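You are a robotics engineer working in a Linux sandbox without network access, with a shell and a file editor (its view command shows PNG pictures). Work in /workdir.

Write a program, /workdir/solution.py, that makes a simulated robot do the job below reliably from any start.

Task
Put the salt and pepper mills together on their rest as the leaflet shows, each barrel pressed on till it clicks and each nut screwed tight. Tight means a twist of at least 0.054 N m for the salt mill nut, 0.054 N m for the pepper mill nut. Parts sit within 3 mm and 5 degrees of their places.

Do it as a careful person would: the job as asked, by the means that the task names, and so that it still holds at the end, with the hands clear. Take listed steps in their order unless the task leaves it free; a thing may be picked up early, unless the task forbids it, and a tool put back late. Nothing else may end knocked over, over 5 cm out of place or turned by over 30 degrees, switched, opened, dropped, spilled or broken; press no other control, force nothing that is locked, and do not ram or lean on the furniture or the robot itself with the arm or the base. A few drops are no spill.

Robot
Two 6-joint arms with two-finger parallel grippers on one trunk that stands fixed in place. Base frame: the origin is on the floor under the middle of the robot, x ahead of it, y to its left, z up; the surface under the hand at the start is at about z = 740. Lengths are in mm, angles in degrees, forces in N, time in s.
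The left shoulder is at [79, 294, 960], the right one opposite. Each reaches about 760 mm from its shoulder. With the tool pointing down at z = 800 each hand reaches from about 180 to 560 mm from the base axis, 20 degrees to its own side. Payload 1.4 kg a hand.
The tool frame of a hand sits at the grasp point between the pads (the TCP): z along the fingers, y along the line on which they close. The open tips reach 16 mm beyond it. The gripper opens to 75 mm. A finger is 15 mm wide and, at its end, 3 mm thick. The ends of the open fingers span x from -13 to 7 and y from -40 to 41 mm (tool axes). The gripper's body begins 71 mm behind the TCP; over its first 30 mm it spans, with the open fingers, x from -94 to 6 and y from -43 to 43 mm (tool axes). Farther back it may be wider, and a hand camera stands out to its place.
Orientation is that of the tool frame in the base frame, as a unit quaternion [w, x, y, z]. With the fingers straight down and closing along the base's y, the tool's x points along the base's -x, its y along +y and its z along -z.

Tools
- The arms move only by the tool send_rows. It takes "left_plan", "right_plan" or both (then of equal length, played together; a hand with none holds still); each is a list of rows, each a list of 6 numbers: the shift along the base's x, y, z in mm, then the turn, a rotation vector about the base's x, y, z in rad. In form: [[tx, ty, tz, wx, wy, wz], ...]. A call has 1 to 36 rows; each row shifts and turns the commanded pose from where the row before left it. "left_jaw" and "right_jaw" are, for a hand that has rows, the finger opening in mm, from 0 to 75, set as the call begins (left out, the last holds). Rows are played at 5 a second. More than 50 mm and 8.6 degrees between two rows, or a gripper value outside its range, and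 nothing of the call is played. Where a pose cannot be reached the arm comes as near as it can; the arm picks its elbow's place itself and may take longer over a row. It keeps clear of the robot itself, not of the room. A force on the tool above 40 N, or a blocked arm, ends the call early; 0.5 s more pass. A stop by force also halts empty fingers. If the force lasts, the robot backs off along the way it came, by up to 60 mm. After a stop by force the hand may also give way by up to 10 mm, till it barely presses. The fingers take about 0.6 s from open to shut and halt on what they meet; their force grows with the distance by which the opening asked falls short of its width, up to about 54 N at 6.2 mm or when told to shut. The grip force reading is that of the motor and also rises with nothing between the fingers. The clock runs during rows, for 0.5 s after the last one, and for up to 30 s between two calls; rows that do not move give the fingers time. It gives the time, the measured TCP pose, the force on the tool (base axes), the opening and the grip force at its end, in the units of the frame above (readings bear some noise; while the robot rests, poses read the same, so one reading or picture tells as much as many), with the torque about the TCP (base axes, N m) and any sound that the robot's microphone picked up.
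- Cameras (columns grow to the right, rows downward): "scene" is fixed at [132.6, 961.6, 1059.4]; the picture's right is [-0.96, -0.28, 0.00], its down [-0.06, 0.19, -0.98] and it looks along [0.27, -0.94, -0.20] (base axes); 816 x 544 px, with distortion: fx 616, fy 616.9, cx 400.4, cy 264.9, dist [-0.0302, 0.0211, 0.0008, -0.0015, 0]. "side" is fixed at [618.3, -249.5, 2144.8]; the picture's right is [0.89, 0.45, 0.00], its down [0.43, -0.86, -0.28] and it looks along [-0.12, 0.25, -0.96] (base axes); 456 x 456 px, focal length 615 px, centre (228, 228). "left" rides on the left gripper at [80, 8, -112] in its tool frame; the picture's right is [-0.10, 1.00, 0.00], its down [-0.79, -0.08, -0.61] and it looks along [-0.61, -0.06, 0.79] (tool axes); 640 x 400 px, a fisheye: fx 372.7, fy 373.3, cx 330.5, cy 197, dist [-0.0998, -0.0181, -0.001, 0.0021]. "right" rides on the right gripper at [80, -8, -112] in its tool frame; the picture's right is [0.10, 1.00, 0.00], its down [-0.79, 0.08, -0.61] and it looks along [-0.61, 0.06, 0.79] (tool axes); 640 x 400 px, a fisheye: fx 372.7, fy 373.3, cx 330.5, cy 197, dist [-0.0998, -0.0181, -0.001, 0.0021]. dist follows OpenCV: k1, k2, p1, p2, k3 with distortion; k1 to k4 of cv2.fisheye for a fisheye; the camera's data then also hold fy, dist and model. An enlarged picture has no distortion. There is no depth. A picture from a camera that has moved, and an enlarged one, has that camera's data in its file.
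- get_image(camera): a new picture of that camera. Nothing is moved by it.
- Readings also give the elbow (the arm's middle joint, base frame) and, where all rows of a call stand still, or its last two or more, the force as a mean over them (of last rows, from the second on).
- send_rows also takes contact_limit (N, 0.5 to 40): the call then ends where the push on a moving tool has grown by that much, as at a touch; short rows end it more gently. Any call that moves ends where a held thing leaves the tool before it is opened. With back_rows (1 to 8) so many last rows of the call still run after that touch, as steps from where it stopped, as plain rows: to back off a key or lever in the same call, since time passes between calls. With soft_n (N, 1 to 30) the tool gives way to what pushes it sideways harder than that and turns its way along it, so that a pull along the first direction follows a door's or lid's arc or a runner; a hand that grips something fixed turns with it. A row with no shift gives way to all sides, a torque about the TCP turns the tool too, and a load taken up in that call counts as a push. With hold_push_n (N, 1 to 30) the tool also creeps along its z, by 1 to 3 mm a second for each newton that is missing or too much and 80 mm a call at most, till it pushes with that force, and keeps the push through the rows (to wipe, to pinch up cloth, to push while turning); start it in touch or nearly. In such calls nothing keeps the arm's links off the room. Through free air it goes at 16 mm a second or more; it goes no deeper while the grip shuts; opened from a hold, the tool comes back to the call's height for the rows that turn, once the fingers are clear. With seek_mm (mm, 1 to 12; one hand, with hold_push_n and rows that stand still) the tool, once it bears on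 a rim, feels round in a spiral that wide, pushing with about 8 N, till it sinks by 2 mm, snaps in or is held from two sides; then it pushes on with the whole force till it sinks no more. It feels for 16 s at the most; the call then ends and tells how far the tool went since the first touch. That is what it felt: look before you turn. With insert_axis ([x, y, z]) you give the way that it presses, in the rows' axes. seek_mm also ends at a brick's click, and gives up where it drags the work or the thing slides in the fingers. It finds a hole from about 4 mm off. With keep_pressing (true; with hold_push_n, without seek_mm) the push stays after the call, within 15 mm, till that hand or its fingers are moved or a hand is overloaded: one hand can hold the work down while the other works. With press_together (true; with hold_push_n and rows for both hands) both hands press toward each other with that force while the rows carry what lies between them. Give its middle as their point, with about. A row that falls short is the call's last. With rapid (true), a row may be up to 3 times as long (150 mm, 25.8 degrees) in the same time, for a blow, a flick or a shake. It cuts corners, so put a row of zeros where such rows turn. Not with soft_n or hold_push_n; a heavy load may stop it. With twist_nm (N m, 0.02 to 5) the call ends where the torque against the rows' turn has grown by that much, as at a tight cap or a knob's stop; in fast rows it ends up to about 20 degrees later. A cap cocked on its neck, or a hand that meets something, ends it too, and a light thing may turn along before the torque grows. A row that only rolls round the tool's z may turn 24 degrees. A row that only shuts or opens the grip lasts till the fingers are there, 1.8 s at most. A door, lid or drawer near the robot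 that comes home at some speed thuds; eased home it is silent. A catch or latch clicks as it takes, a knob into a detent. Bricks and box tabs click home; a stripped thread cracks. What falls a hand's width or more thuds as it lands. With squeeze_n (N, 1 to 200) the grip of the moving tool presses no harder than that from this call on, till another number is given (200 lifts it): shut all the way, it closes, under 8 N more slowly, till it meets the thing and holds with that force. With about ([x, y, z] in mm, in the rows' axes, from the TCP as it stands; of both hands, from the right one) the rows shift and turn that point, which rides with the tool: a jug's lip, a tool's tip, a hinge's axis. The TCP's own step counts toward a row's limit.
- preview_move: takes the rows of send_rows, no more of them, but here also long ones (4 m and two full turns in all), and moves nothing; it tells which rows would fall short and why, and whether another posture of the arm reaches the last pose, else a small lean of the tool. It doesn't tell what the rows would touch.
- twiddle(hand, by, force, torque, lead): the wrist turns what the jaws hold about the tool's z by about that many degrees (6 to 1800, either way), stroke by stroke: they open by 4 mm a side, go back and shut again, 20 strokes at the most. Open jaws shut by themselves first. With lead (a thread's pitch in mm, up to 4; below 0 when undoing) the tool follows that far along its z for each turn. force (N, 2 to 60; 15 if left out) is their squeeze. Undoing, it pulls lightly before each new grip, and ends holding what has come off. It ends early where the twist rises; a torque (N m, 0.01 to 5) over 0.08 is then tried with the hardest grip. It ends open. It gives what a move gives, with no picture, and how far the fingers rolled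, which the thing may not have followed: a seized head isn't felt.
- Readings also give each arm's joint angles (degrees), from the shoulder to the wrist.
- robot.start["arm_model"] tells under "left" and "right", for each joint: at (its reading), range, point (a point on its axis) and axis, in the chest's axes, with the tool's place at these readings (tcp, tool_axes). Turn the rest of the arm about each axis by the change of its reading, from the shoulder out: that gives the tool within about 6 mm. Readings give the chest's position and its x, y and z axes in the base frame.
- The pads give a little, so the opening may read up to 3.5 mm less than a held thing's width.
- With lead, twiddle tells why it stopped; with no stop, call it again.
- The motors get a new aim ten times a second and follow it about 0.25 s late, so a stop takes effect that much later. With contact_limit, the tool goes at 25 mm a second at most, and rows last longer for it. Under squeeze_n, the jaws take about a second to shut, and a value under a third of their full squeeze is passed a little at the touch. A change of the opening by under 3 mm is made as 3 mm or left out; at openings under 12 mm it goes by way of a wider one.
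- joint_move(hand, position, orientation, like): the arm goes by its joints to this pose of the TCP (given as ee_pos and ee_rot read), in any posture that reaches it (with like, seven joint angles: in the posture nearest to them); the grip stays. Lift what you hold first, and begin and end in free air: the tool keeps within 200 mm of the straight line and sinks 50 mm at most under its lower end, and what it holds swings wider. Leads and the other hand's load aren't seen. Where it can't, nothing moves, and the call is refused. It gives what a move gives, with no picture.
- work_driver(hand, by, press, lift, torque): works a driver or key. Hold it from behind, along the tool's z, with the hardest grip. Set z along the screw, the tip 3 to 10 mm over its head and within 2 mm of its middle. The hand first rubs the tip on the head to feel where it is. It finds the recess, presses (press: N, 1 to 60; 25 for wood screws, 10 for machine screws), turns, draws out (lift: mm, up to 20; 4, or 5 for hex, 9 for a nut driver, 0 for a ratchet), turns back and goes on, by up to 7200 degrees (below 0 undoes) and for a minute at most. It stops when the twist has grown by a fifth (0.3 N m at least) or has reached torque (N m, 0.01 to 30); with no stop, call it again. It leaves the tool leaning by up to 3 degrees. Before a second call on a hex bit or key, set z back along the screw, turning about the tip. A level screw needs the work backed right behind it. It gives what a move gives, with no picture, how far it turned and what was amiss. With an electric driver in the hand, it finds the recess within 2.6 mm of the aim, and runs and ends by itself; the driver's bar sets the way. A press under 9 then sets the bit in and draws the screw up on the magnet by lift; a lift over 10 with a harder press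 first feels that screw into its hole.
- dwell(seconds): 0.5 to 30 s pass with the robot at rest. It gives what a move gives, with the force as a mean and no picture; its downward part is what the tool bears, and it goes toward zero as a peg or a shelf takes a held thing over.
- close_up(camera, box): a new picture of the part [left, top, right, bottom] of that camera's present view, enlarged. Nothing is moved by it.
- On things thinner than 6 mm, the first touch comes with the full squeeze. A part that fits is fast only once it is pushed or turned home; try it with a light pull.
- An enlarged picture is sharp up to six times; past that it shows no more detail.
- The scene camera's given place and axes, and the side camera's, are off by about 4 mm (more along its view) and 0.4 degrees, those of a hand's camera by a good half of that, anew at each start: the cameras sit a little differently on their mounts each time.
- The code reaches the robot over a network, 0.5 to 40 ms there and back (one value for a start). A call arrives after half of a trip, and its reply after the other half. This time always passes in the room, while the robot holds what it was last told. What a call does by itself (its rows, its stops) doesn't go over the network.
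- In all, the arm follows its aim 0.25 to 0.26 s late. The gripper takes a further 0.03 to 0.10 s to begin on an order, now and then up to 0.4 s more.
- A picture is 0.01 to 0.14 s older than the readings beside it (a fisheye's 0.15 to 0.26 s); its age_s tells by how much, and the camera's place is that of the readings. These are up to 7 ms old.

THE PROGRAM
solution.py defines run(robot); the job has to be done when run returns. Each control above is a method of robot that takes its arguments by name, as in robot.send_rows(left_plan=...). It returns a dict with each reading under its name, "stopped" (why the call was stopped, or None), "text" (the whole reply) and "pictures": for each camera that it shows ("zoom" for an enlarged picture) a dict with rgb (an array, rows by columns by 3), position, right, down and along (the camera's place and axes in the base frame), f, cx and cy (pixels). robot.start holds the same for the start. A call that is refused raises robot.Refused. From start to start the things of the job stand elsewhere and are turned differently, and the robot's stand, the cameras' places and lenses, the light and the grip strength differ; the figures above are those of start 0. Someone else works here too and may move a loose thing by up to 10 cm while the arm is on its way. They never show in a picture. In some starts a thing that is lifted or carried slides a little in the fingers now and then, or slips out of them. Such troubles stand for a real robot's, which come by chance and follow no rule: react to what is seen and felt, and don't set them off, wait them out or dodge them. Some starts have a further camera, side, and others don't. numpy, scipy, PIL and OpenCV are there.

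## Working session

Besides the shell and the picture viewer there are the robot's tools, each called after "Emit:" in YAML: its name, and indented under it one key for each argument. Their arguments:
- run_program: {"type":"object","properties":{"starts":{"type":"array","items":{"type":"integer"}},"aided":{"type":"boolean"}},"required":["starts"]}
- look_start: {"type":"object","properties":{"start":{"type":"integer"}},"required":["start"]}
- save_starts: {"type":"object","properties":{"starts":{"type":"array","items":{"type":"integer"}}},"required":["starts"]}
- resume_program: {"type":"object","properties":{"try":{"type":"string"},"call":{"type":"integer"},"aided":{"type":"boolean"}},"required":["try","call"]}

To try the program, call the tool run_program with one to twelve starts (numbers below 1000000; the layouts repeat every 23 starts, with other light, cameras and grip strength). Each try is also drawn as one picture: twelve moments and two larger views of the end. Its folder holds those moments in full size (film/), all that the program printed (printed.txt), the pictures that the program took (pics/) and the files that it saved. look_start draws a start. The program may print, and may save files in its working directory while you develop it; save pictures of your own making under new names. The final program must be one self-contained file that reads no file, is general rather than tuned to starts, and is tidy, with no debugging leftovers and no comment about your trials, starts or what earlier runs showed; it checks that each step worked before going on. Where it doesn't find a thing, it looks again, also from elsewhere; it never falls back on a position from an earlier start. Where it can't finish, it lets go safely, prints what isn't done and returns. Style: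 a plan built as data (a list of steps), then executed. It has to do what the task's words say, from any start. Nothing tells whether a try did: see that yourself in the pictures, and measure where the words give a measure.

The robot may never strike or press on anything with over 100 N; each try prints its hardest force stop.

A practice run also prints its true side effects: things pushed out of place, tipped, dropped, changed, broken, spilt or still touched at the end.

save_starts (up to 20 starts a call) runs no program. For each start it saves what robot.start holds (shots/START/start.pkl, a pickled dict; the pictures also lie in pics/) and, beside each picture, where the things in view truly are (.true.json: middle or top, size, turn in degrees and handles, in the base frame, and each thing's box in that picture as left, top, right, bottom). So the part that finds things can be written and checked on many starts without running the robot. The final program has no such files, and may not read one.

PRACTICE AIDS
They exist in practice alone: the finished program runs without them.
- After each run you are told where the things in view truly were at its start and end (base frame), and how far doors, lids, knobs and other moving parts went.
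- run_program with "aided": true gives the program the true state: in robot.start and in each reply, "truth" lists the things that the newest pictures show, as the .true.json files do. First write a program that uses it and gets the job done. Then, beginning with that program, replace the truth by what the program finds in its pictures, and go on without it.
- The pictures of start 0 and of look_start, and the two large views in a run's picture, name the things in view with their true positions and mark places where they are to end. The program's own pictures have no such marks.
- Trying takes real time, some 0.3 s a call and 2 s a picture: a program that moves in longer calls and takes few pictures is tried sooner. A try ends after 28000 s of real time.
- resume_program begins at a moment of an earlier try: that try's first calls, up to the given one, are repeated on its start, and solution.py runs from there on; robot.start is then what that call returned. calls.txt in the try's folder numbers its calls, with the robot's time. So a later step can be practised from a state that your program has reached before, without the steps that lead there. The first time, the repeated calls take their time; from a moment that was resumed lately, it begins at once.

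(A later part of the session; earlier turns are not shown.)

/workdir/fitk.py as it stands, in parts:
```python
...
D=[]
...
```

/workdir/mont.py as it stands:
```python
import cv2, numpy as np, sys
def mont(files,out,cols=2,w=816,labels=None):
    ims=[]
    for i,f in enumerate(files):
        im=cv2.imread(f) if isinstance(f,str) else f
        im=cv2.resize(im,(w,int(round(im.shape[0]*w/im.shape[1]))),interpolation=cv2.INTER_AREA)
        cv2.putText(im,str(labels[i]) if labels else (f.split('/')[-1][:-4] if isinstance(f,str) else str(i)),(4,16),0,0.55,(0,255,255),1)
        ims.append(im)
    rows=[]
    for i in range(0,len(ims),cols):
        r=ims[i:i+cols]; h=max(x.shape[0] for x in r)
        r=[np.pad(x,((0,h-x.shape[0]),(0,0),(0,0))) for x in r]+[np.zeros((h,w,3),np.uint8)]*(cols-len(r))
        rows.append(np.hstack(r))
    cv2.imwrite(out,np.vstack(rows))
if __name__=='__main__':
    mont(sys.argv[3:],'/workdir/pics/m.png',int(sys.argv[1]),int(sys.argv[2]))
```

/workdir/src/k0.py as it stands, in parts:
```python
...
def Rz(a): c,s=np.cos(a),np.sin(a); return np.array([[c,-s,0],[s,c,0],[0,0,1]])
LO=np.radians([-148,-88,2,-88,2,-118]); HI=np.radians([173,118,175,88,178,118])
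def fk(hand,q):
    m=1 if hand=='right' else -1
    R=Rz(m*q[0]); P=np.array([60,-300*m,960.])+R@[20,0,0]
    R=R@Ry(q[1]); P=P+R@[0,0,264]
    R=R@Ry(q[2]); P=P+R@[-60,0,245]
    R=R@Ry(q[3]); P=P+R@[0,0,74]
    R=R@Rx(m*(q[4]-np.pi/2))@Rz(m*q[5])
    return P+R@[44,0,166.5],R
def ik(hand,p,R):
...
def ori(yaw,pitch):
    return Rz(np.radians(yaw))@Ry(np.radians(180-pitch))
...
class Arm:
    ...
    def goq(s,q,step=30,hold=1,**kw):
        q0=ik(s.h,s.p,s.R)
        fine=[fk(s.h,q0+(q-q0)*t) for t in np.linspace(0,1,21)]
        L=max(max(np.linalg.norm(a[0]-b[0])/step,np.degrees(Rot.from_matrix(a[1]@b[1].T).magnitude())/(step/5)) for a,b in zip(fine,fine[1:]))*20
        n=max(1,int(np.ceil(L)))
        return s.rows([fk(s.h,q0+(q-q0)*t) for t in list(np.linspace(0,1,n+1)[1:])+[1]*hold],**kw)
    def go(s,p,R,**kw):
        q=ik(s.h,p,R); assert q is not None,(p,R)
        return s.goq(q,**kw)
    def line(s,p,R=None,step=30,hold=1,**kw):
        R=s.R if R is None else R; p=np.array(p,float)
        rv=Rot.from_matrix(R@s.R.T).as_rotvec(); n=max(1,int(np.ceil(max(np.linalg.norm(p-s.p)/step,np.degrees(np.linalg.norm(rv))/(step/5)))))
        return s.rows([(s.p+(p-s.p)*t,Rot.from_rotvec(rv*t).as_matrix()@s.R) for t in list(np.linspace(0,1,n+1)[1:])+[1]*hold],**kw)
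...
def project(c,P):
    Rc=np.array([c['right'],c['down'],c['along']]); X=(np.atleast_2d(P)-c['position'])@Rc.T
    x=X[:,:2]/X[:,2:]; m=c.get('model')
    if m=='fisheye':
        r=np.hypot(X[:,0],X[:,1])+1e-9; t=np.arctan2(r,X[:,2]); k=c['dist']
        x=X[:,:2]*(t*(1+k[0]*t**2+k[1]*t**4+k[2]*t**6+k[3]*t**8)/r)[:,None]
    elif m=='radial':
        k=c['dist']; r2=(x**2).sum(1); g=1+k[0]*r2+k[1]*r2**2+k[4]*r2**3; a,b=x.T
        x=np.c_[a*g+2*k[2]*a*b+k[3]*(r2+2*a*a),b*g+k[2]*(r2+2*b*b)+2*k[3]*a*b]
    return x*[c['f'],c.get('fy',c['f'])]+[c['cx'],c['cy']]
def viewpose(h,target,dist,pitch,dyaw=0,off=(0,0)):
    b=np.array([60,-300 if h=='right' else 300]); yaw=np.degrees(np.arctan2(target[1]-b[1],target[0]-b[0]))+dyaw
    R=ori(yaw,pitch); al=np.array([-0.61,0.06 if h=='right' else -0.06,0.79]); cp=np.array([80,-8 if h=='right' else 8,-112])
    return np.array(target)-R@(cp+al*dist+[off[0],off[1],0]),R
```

View /workdir/pics/m.png

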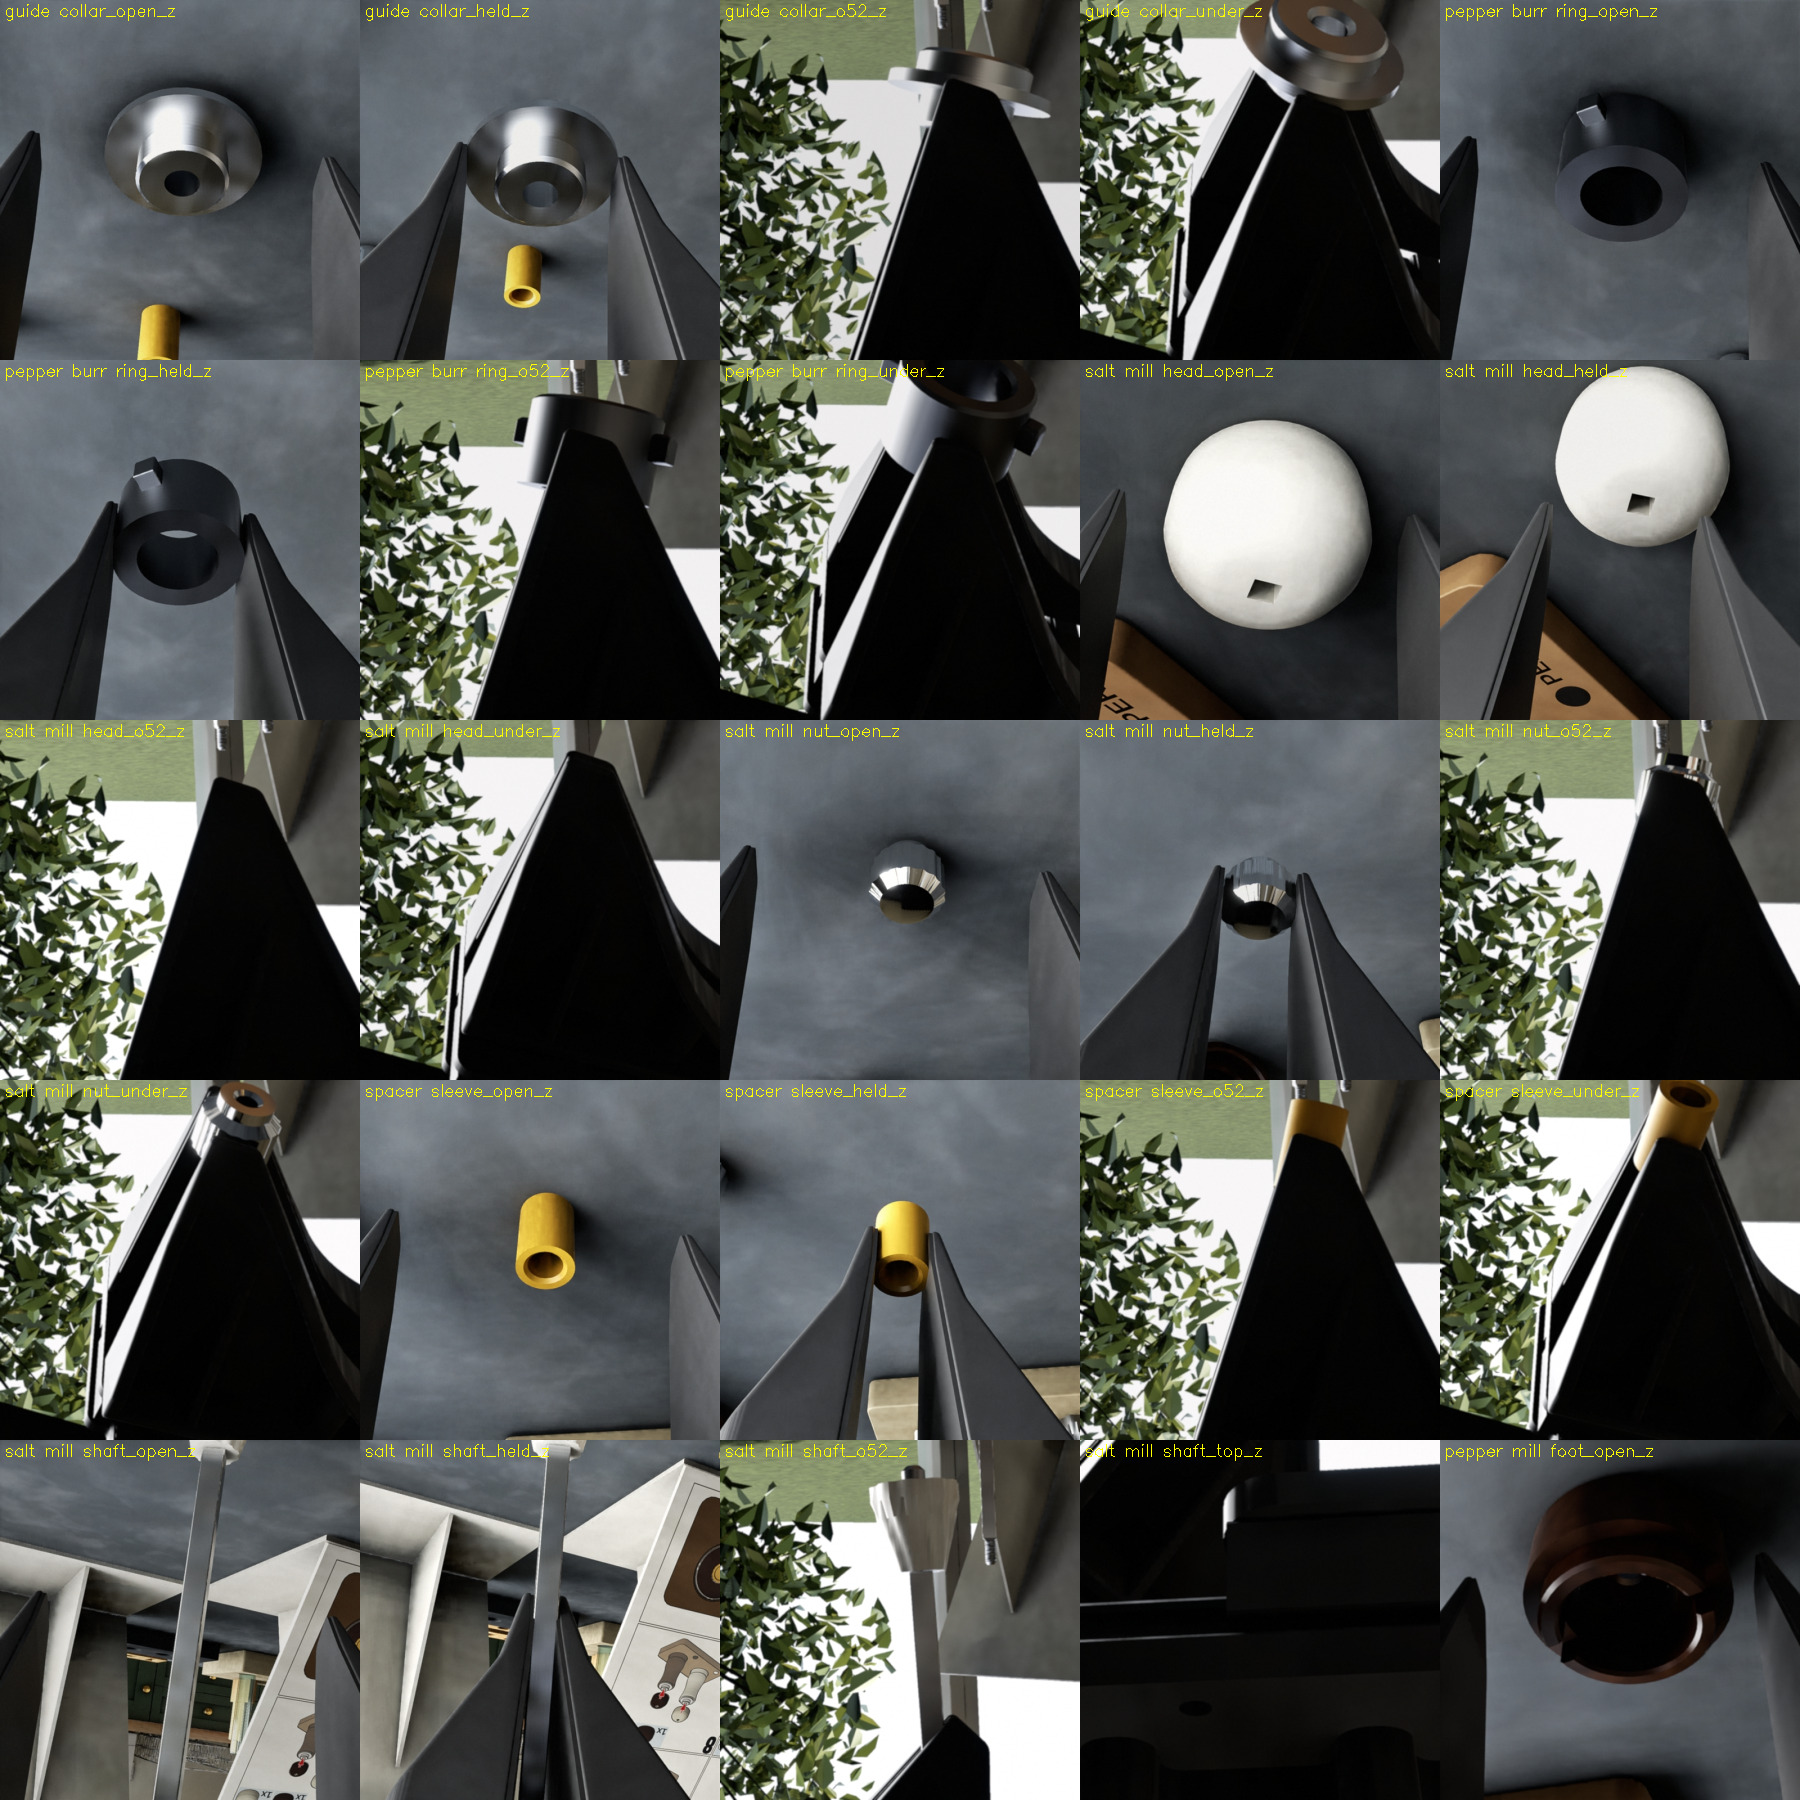

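View /workdir/pics/m2.png

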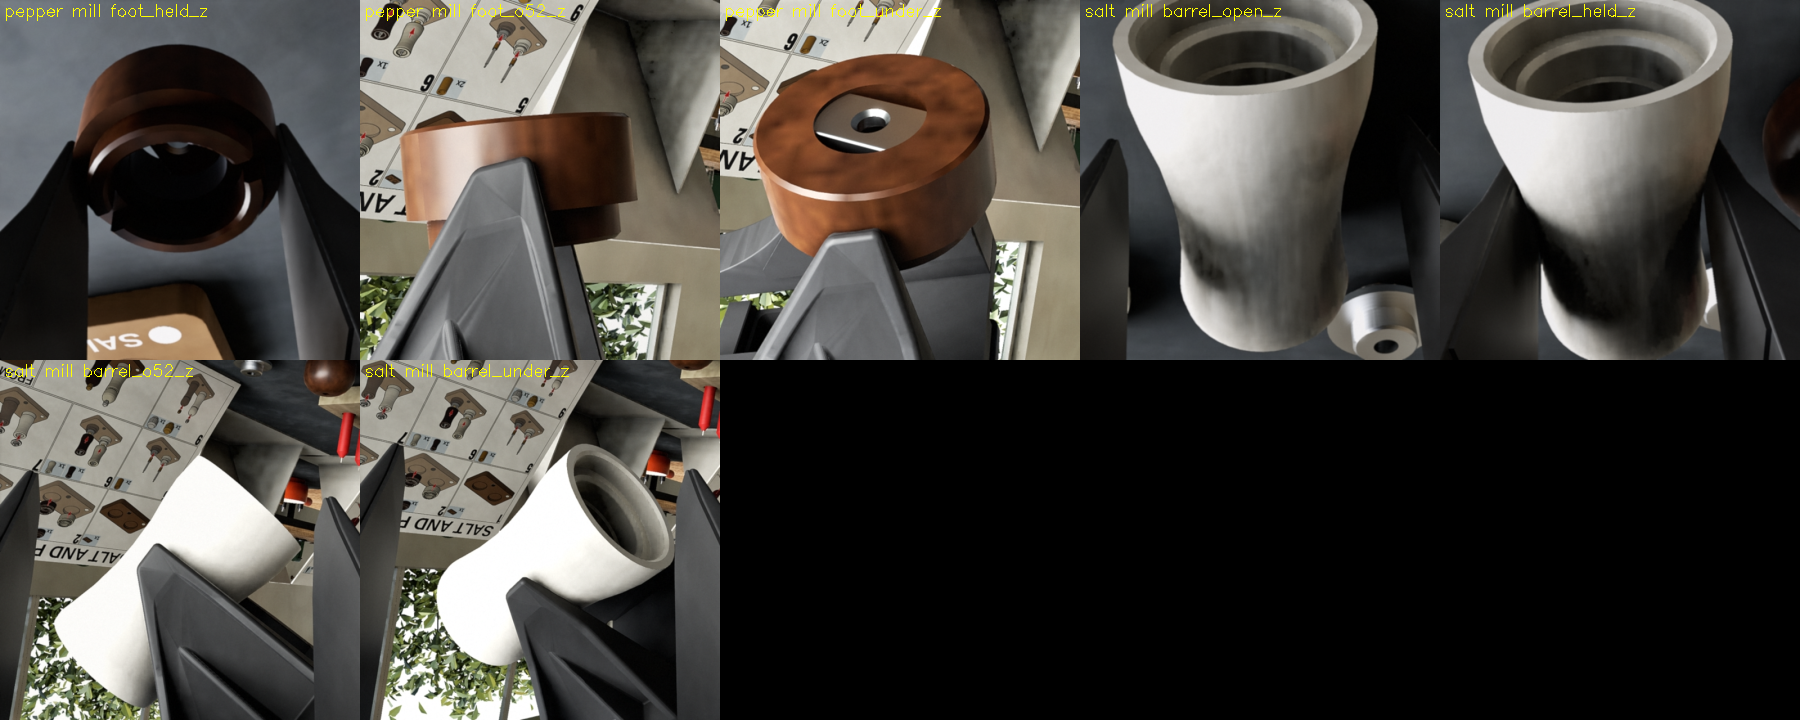

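```bash
cd /workdir
python3 - <<'E'
import pickle,cv2
from mont import mont
log,shots=pickle.load(open('runs/006_start1/log.pkl','rb'))
Z=[s for s in shots if not s['tag'].endswith('_z')]
Z=[Z[i] for i in (0,2,5,8,10,12,14,18,19)]
mont([s['pic']['rgb'][...,::-1].copy() for s in Z],'pics/m.png',3,640,[s['tag'] for s in Z])
E
```

```text
(no output)
```

View /workdir/pics/m.png

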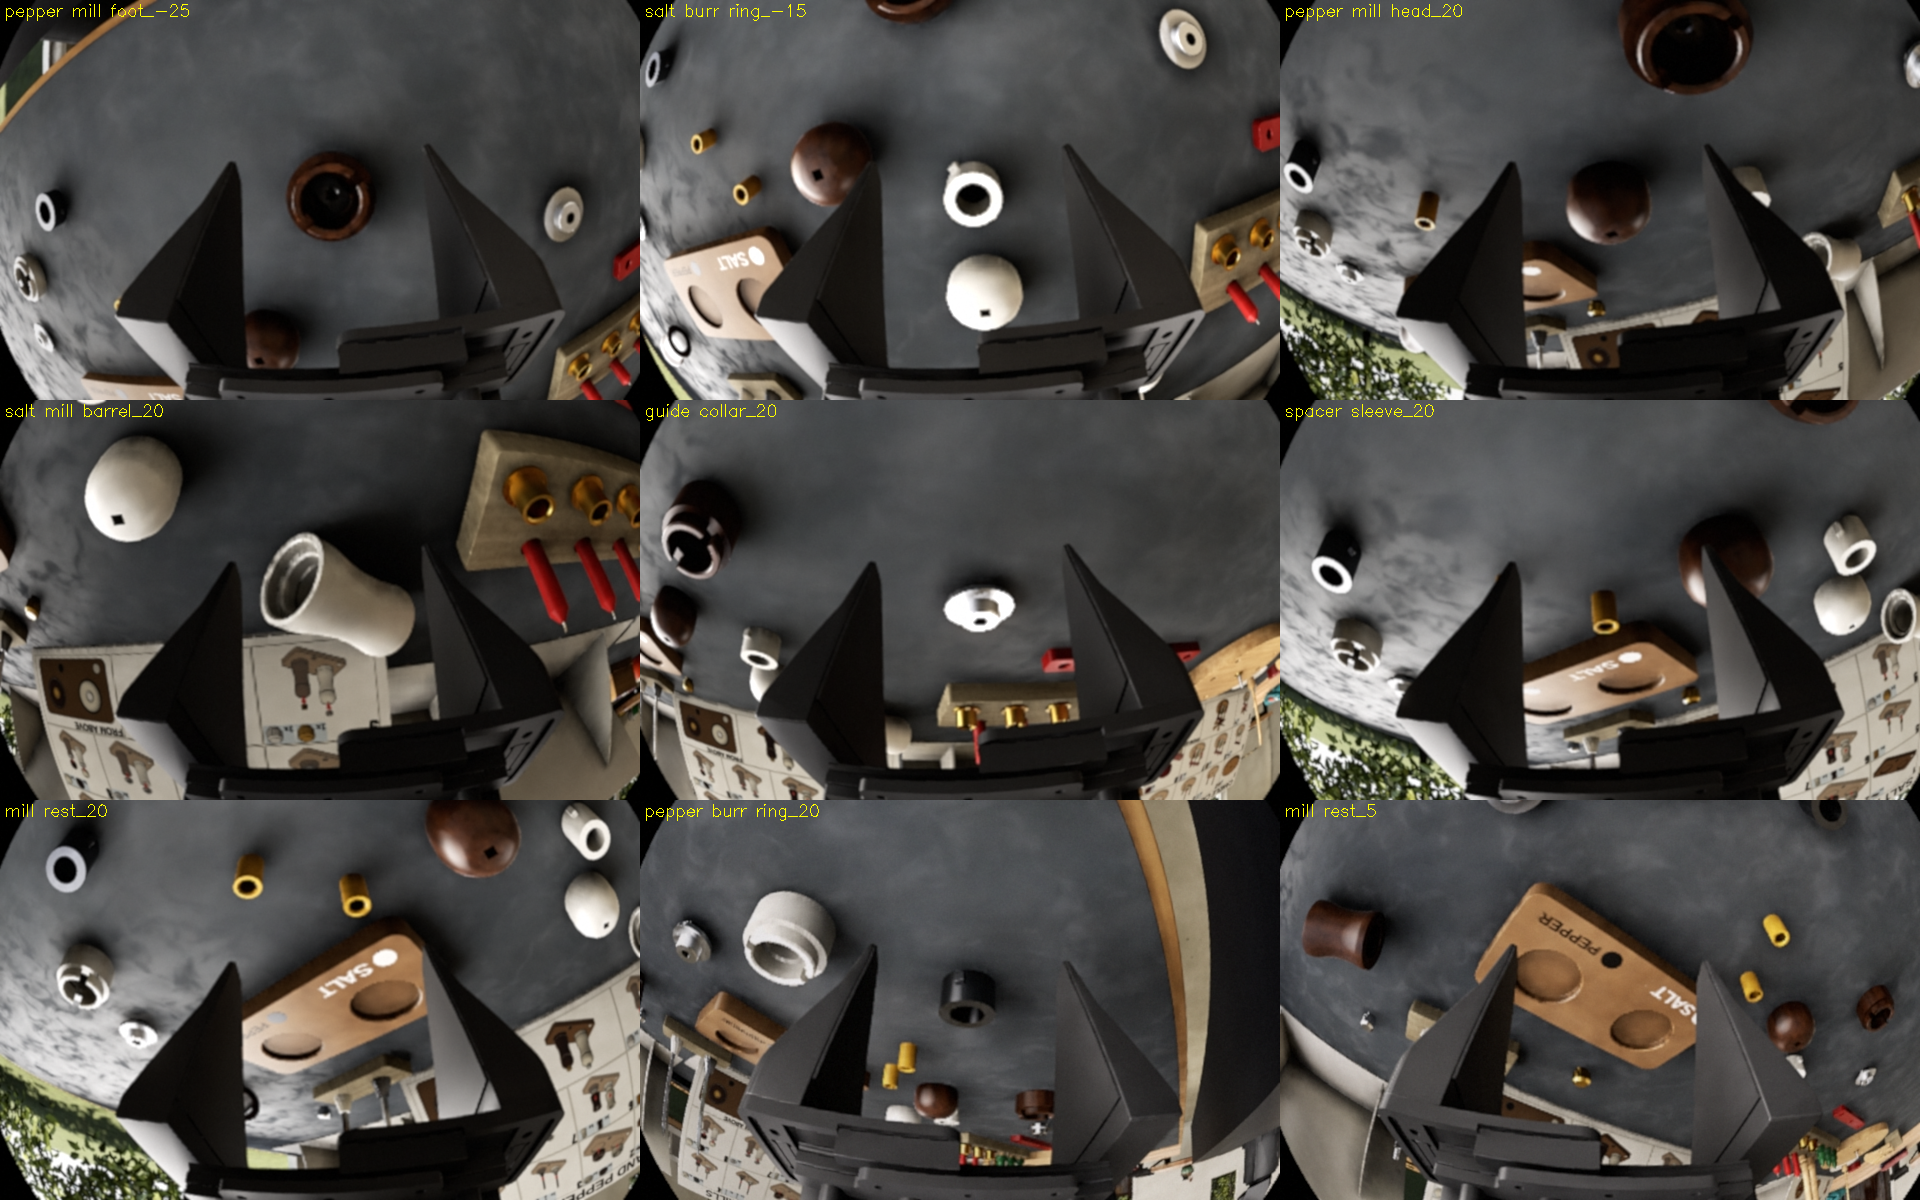

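```bash
cd /workdir; python3 - <<'E'
import pickle,cv2,numpy as np
from mont import mont
log,shots=pickle.load(open('runs/008_start2/log.pkl','rb'))
S={s['tag']:s for s in shots}
def crop(t,b): 
    im=S[t]['pic']['rgb'][b[1]:b[3],b[0]:b[2],::-1]; print(t,S[t]['pic']['f']); return (255*(im/255.)**0.6).astype(np.uint8)
L=[crop('guide collar_o52_z',(270,0,640,370)),crop('guide collar_under_z',(260,0,630,370)),crop('pepper burr ring_under_z',(270,0,640,370)),crop('salt mill nut_under_z',(300,0,540,240)),crop('salt mill shaft_o52_z',(230,20,530,320)),crop('salt mill nut_o52_z',(230,0,530,300))]
mont(L,'pics/m.png',3,600)
E
```

```text
guide collar_o52_z 1648.5
guide collar_under_z 1640.9
pepper burr ring_under_z 1642.8
salt mill nut_under_z 1639.0
salt mill shaft_o52_z 1648.5
salt mill nut_o52_z 1648.5
```

View /workdir/pics/m.png

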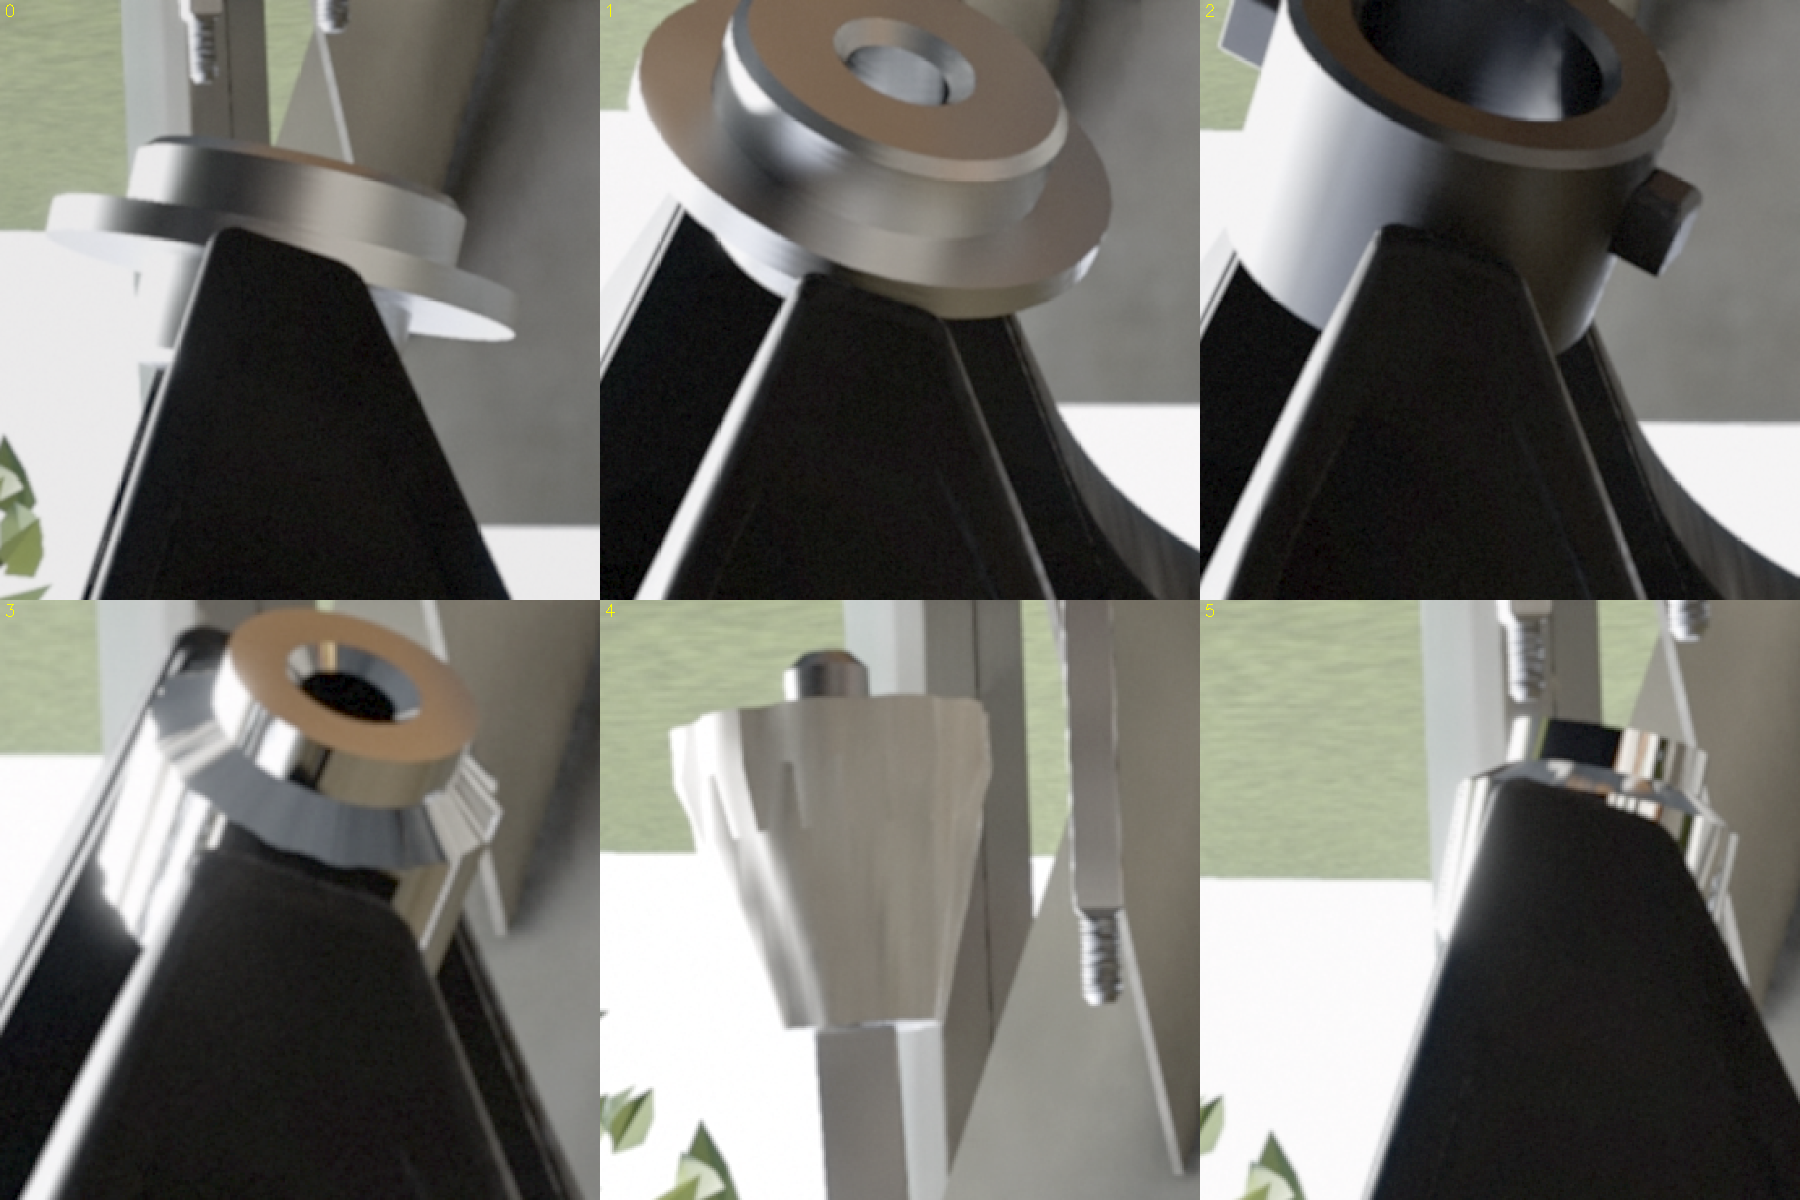

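```bash
cd /workdir; cat > e4.py <<'E'
def run(robot):
    log=[]; shots=[]
    try: run2(robot,log,shots)
    finally: pickle.dump((log,shots,robot.start['truth']),open('log.pkl','wb'))
def run2(robot,log,shots):
    arms={h:Arm(robot,h,log) for h in ('left','right')}; rng=np.random.default_rng(int(robot.start['left_ee_pos'][1]))
    T=[(t['name'],np.array(t['centre'])) for t in robot.start['truth']]
    SH=[c for n,c in T if 'shaft' in n]
    pts=np.array([[0,y,16] for y in (-45,0,45)]+[[x,y,-71] for x in (-94,-44,6) for y in (-60,0,60)]+[[100,0,-112],[60,0,-112],[0,40,-30],[0,-40,-30]])
    def ok(h,q):
        p,R=fk(h,q); X=p+pts@R.T
        if X[:,2].min()<822 or X[:,0].max()>650 or X[:,0].min()<170: return False
        return not any(((np.hypot(*(X[:,:2]-c[:2]).T)<55)&(X[:,2]<930)).any() for c in SH)
    for h in ('left','right'):
        A=arms[h]; o='left' if h=='right' else 'right'; sg=1 if h=='left' else -1
        arms[o].go([200,-560*sg,1000],ori(-60*sg,10))
        k=0
        for it in range(100000):
            if k>=40: break
            n,c=T[rng.integers(len(T))]
            if 'rest' not in n and rng.random()<0.3: continue
            c=c+([0,0,rng.choice([-55,60])] if 'shaft' in n else 0)
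            p,R=viewpose(h,c,rng.uniform(200,330),rng.uniform(-20,50),rng.uniform(-55,55),(rng.uniform(0,50),0))
            q=ik(h,p,R); q0=ik(h,A.p,A.R)
            if q is None or (q-LO).min()<0.05 or (HI-q).min()<0.05 or q[2]<0.45 or not all(ok(h,q0+(q-q0)*t) for t in np.linspace(0.05,1,20)): continue
            qa=q0
            A.goq(q,hold=2); k+=1
            r=robot.get_image(camera=h); pc=r['pictures'][h]; rd=log[-1]['r']
            shots.append(dict(tag=n,h=h,r=rd,pic=pc,qa=qa,truth=r.get('truth')))
            half=120 if 'rest' in n else 85 if 'barrel' in n else 60
            u=project(pc,c)[0]; u=np.clip(u,[half,half],[640-half,400-half])
            z=robot.close_up(camera=h,box=[int(u[0]-half),int(u[1]-half),int(u[0]+half),int(u[1]+half)])['pictures']['zoom']
            shots.append(dict(tag=n+'_z',h=h,r=rd,pic=z))
        A.line(A.p+[0,0,0]); 
        A.go([300,300*sg,1020],ori(0,20))
E
cat src/k0.py e4.py > solution.py
```

```text
(no output)
```

Emit:
run_program:
  starts: [4,12]
  aided: true

```text
start 4: the program ran to its end; ended at 149 s after 126 calls; force stops 0; side effects: none; picture: runs/009_start4/film.png
truly, at the start (base frame, mm): mill rest middle [480.0, -70.0, 750.0], turned -90.0 degrees; salt mill foot middle [415.0, -300.0, 754.0], turned -15.0 degrees; salt mill shaft middle [542.0, -333.0, 828.0], turned -105.0 degrees; salt burr ring middle [627.0, 162.0, 751.0], turned -76.0 degrees; spacer sleeve middle [366.0, -32.0, 751.0], turned 162.0 degrees; guide collar middle [678.0, -252.0, 749.0], turned 5.0 degrees; salt mill head middle [381.0, 87.0, 758.0], turned 4.0 degrees; pepper mill foot middle [545.0, 171.0, 754.0], turned 91.0 degrees; pepper mill shaft middle [559.0, -271.0, 828.0], turned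 -80.0 degrees; pepper burr ring middle [310.0, -109.0, 751.0], turned -44.0 degrees; spacer sleeve middle [406.0, -199.0, 751.0], turned 79.0 degrees; guide collar middle [515.0, 89.0, 749.0], turned 27.0 degrees; pepper mill head middle [442.0, 198.0, 758.0], turned -40.0 degrees; salt mill barrel middle [627.0, 44.0, 766.0], turned 136.0 degrees; salt mill nut middle [428.0, -411.0, 749.0], turned -2.0 degrees; pepper mill barrel middle [598.0, -206.0, 766.0], turned -102.0 degrees
truly, at the end (base frame, mm): mill rest middle [480.0, -70.0, 750.0], turned -90.0 degrees; salt mill foot middle [415.0, -300.0, 754.0], turned -15.0 degrees; salt mill shaft middle [542.0, -333.0, 828.0], turned -105.0 degrees; salt burr ring middle [627.0, 162.0, 751.0], turned -76.0 degrees; spacer sleeve middle [366.0, -32.0, 751.0], turned 162.0 degrees; guide collar middle [678.0, -252.0, 749.0], turned 5.0 degrees; salt mill head middle [381.0, 87.0, 758.0], turned 4.0 degrees; pepper mill foot middle [545.0, 171.0, 754.0], turned 91.0 degrees; pepper mill shaft middle [559.0, -271.0, 828.0], turned -80.0 degrees; pepper burr ring middle [310.0, -109.0, 751.0], turned -44.0 degrees; spacer sleeve middle [406.0, -199.0, 751.0], turned 79.0 degrees; guide collar middle [515.0, 89.0, 749.0], turned 27.0 degrees; pepper mill head middle [442.0, 198.0, 758.0], turned -40.0 degrees; salt mill barrel middle [627.0, 44.0, 766.0], turned 136.0 degrees; salt mill nut middle [428.0, -411.0, 749.0], turned -2.0 degrees; pepper mill barrel middle [598.0, -206.0, 766.0], turned -102.0 degrees

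start 12: the program ran to its end; ended at 252 s after 247 calls; force stops 0; side effects: none; picture: runs/009_start12/film.png
truly, at the start (base frame, mm): mill rest middle [445.0, 5.0, 750.0], turned 7.0 degrees; salt mill foot middle [336.0, -126.0, 754.0], turned -61.0 degrees; salt mill shaft middle [627.0, -73.0, 828.0], turned -83.0 degrees; salt burr ring middle [558.0, 364.0, 751.0], turned 116.0 degrees; spacer sleeve middle [332.0, 186.0, 751.0], turned 138.0 degrees; guide collar middle [412.0, -248.0, 749.0], turned -93.0 degrees; salt mill head middle [590.0, 140.0, 758.0], turned 26.0 degrees; pepper mill foot middle [454.0, 307.0, 754.0], turned 24.0 degrees; pepper mill shaft middle [619.0, -9.0, 828.0], turned -58.0 degrees; pepper burr ring middle [714.0, -152.0, 751.0], turned 123.0 degrees; spacer sleeve middle [488.0, 217.0, 751.0], turned 71.0 degrees; guide collar middle [442.0, 132.0, 749.0], turned -36.0 degrees; pepper mill head middle [302.0, 249.0, 758.0], turned 145.0 degrees; salt mill barrel middle [572.0, 252.0, 766.0], turned -27.0 degrees; salt mill nut middle [434.0, -92.0, 749.0], turned -102.0 degrees; pepper mill barrel middle [640.0, -371.0, 766.0], turned 25.0 degrees
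truly, at the end (base frame, mm): mill rest middle [445.0, 5.0, 750.0], turned 7.0 degrees; salt mill foot middle [336.0, -126.0, 754.0], turned -61.0 degrees; salt mill shaft middle [627.0, -73.0, 828.0], turned -83.0 degrees; salt burr ring middle [558.0, 364.0, 751.0], turned 116.0 degrees; spacer sleeve middle [332.0, 186.0, 751.0], turned 138.0 degrees; guide collar middle [412.0, -248.0, 749.0], turned -93.0 degrees; salt mill head middle [590.0, 140.0, 758.0], turned 26.0 degrees; pepper mill foot middle [419.0, 219.0, 754.0], turned 26.0 degrees; pepper mill shaft middle [619.0, -9.0, 828.0], turned -58.0 degrees; pepper burr ring middle [714.0, -152.0, 751.0], turned 123.0 degrees; spacer sleeve middle [488.0, 217.0, 751.0], turned 71.0 degrees; guide collar middle [442.0, 132.0, 749.0], turned -36.0 degrees; pepper mill head middle [302.0, 249.0, 758.0], turned 145.0 degrees; salt mill barrel middle [572.0, 252.0, 766.0], turned -27.0 degrees; salt mill nut middle [434.0, -92.0, 749.0], turned -102.0 degrees; pepper mill barrel middle [640.0, -371.0, 766.0], turned 25.0 degrees
```

```bash
cd /workdir; ls runs; df -h . | tail -1
```

```text
001_start0
004_start1
005_start0
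006_start1
007_start2
008_start2
009_start12
009_start4
/dev/vda        252G  2.1G   80G   3% /
```

```bash
cd /workdir; cat > src/v0.py <<'E'
from k0 import *
def unit(v): return v/(np.linalg.norm(v,axis=-1,keepdims=True)+1e-12)
def frame(p=(0,0,0),R=np.eye(3)):
    T=np.eye(4); T[:3,:3]=R; T[:3,3]=p; return T
def inv(T): return frame(-T[:3,:3].T@T[:3,3],T[:3,:3].T)
def move(T,P): return P@T[:3,:3].T+T[:3,3]
def expm(x): return frame(x[:3],cv2.Rodrigues(np.asarray(x[3:],float))[0])
def logm(T): return np.r_[T[:3,3],Rot.from_matrix(T[:3,:3]).as_rotvec()]
class View:
    def __init__(s,pic):
        s.pic=pic; R=np.array([pic['right'],pic['down'],pic['along']]).T
        U,_,V=np.linalg.svd(R); s.T=frame(pic['position'],U@V)
        s.img=cv2.GaussianBlur(np.sqrt(pic['rgb'].astype(np.float32)/255+0.01),(0,0),0.8)
        s.f=pic['f']; s.h,s.w=s.img.shape[:2]; s.fish=pic.get('model')=='fisheye'
    def project(s,X):
        c=s.pic
        if s.fish:
            r=np.hypot(X[:,0],X[:,1])+1e-9; t=np.arctan2(r,X[:,2]); k=c['dist']; t2=np.minimum(t,1.25)**2
            x=X[:,:2]*(t*(1+t2*(k[0]+t2*(k[1]+t2*(k[2]+t2*k[3]))))/r)[:,None]
        else: x=X[:,:2]/np.maximum(X[:,2:],1e-3)
        return x*[c['f'],c.get('fy',c['f'])]+[c['cx'],c['cy']]
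class Lathe:
    def __init__(s,prof,step=2.5):
        V=np.array(prof,float); s.V=V; D=np.roll(V,-1,0)-V; L=np.linalg.norm(D,axis=1); N=unit(np.c_[D[:,1],-D[:,0]])
        s.N=N; s.sharp=(N*np.roll(N,1,0)).sum(1)<0.85
        seg=[(i,t) for i in range(len(V)) if V[i,0]+V[(i+1)%len(V),0]>0 for n in [max(1,int(L[i]/step*1.5))] for t in (np.arange(n)+.5)/n]
        s.si=np.array([i for i,t in seg]); s.st=np.array([t for i,t in seg]); s.D=D
        ring=[(i,a) for i in range(len(V)) if V[i,0]>0 for n in [max(20,int(V[i,0]*2*np.pi/step))] for a in np.arange(n)*2*np.pi/n]
        s.ri=np.array([i for i,a in ring]); s.ra=np.array([a for i,a in ring])
        s.lo=V[:,1].min()-1; s.mask=np.zeros((int((V[:,1].max()-s.lo+1)*10),int(V[:,0].max()*10+10)),np.uint8)
        cv2.fillPoly(s.mask,[np.round((V-[0,s.lo])*10).astype(np.int32)],1); s.mask=cv2.erode(s.mask,np.ones((3,3),np.uint8))
    def inside(s,X):
        r=np.minimum((np.hypot(X[...,0],X[...,1])*10).astype(int),s.mask.shape[1]-1); z=np.clip(((X[...,2]-s.lo)*10).astype(int),0,s.mask.shape[0]-1)
        return s.mask[z,r]>0
    def edges(s,c):
        """returns vertex index a, b, blend, azimuth, P, T, silhouette flag"""
        rho,p0=np.hypot(c[0],c[1]),np.arctan2(c[1],c[0])
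        Q=s.V[s.si]+s.D[s.si]*s.st[:,None]; n=s.N[s.si]
        k=(Q[:,0]*n[:,0]-n[:,1]*(c[2]-Q[:,1]))/(n[:,0]*rho+1e-9); m=(np.abs(k)<1)&(n[:,0]>0)
        i=np.tile(s.si[m],2); t=np.tile(s.st[m],2); a=np.r_[p0+np.arccos(k[m]),p0-np.arccos(k[m])]
        d=unit(s.D[i]); T=np.c_[d[:,0]*np.cos(a),d[:,0]*np.sin(a),d[:,1]]
        Q=s.V[s.ri]; w=np.c_[rho*np.cos(s.ra-p0)-Q[:,0],c[2]-Q[:,1]]
        f1=(w*s.N[s.ri]).sum(1)>0; f0=(w*s.N[s.ri-1]).sum(1)>0; m=(f1!=f0)|(s.sharp[s.ri]&f1)
        sil=np.r_[np.ones(len(i),bool),(f1!=f0)[m]]
        T=np.r_[T,np.c_[-np.sin(s.ra[m]),np.cos(s.ra[m]),0*s.ra[m]]]; i=np.r_[i,s.ri[m]]; t=np.r_[t,np.zeros(m.sum())]; a=np.r_[a,s.ra[m]]
        Q=s.V[i]+s.D[i]*t[:,None]; P=np.c_[Q[:,0]*np.cos(a),Q[:,0]*np.sin(a),Q[:,1]]
        vis=~s.inside(P[:,None]+unit(c-P)[:,None]*STEPS[:,None]).any(1)
        return dict(P=P[vis],T=T[vis],sil=sil[vis],i=i[vis],t=t[vis],a=a[vis])
STEPS=np.r_[0.5,1,np.cumsum(1.16**np.arange(19))*1.0+0.6]
def match(view,P,T,reach,floor=0.012):
    """P,T in the camera frame -> plane normals, weights, pixel offsets"""
    u=view.project(P); N=unit(np.cross(T,P)); t=unit(view.project(P+0.05*T)-u); n=np.c_[-t[:,1],t[:,0]]
    k=((view.project(P+0.05*N)-u)*n).sum(1)/0.05
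    r=int(np.ceil(reach))+2; o=np.arange(-r,r+1); S=0
    for sd in (-1.5,0,1.5):
        M=(u[:,None]+sd*t[:,None]+o[:,None]*n[:,None]).astype(np.float32)
        S=S+cv2.remap(view.img,M[...,0],M[...,1],cv2.INTER_LINEAR,borderMode=cv2.BORDER_REPLICATE)/3
    g=np.linalg.norm(S[:,2:]-S[:,:-2],axis=2)/2
    pk=(g[:,1:-1]>=g[:,:-2])&(g[:,1:-1]>g[:,2:]); oo=o[2:-2]
    sc=pk*np.sqrt(g[:,1:-1])*np.exp(-0.5*(oo/(0.6*reach))**2); j=sc.argmax(1); ii=np.arange(len(P))
    a,b,c=g[ii,j],g[ii,j+1],g[ii,j+2]; off=oo[j]+np.clip(0.5*(a-c)/np.minimum(a-2*b+c,-1e-9),-.5,.5)
    w=(sc[ii,j]>0)*b**2/(b**2+floor**2)*(u[:,0]>3)*(u[:,1]>3)*(u[:,0]<view.w-4)*(u[:,1]<view.h-4)
    return unit(np.cross(T,P+N*(off/k)[:,None])),w,off,u,n
E
python3 - <<'E'
import sys; sys.path.insert(0,'/workdir/src')
from v0 import *
import json
from mont import mont
log,shots,tr=pickle.load(open('/workdir/runs/009_start12/log.pkl','rb'))
R=[s for s in shots if s['tag']=='mill rest_z']
out=[]
for s in R[:4]:
    v=View(s['pic']); To=frame([445,5,740],Rz(np.radians(7)))
    x,y=np.meshgrid(np.arange(-120,120,0.25),np.arange(70,-70,-0.25)); P=np.c_[x.ravel(),y.ravel(),np.full(x.size,20)]
    u=v.project(move(inv(v.T)@To,P)).reshape(*x.shape,2).astype(np.float32)
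    out.append(cv2.remap(s['pic']['rgb'][...,::-1],u[...,0],u[...,1],1))
mont(out,'/workdir/pics/m.png',2,960)
E
```

```text
(no output)
```

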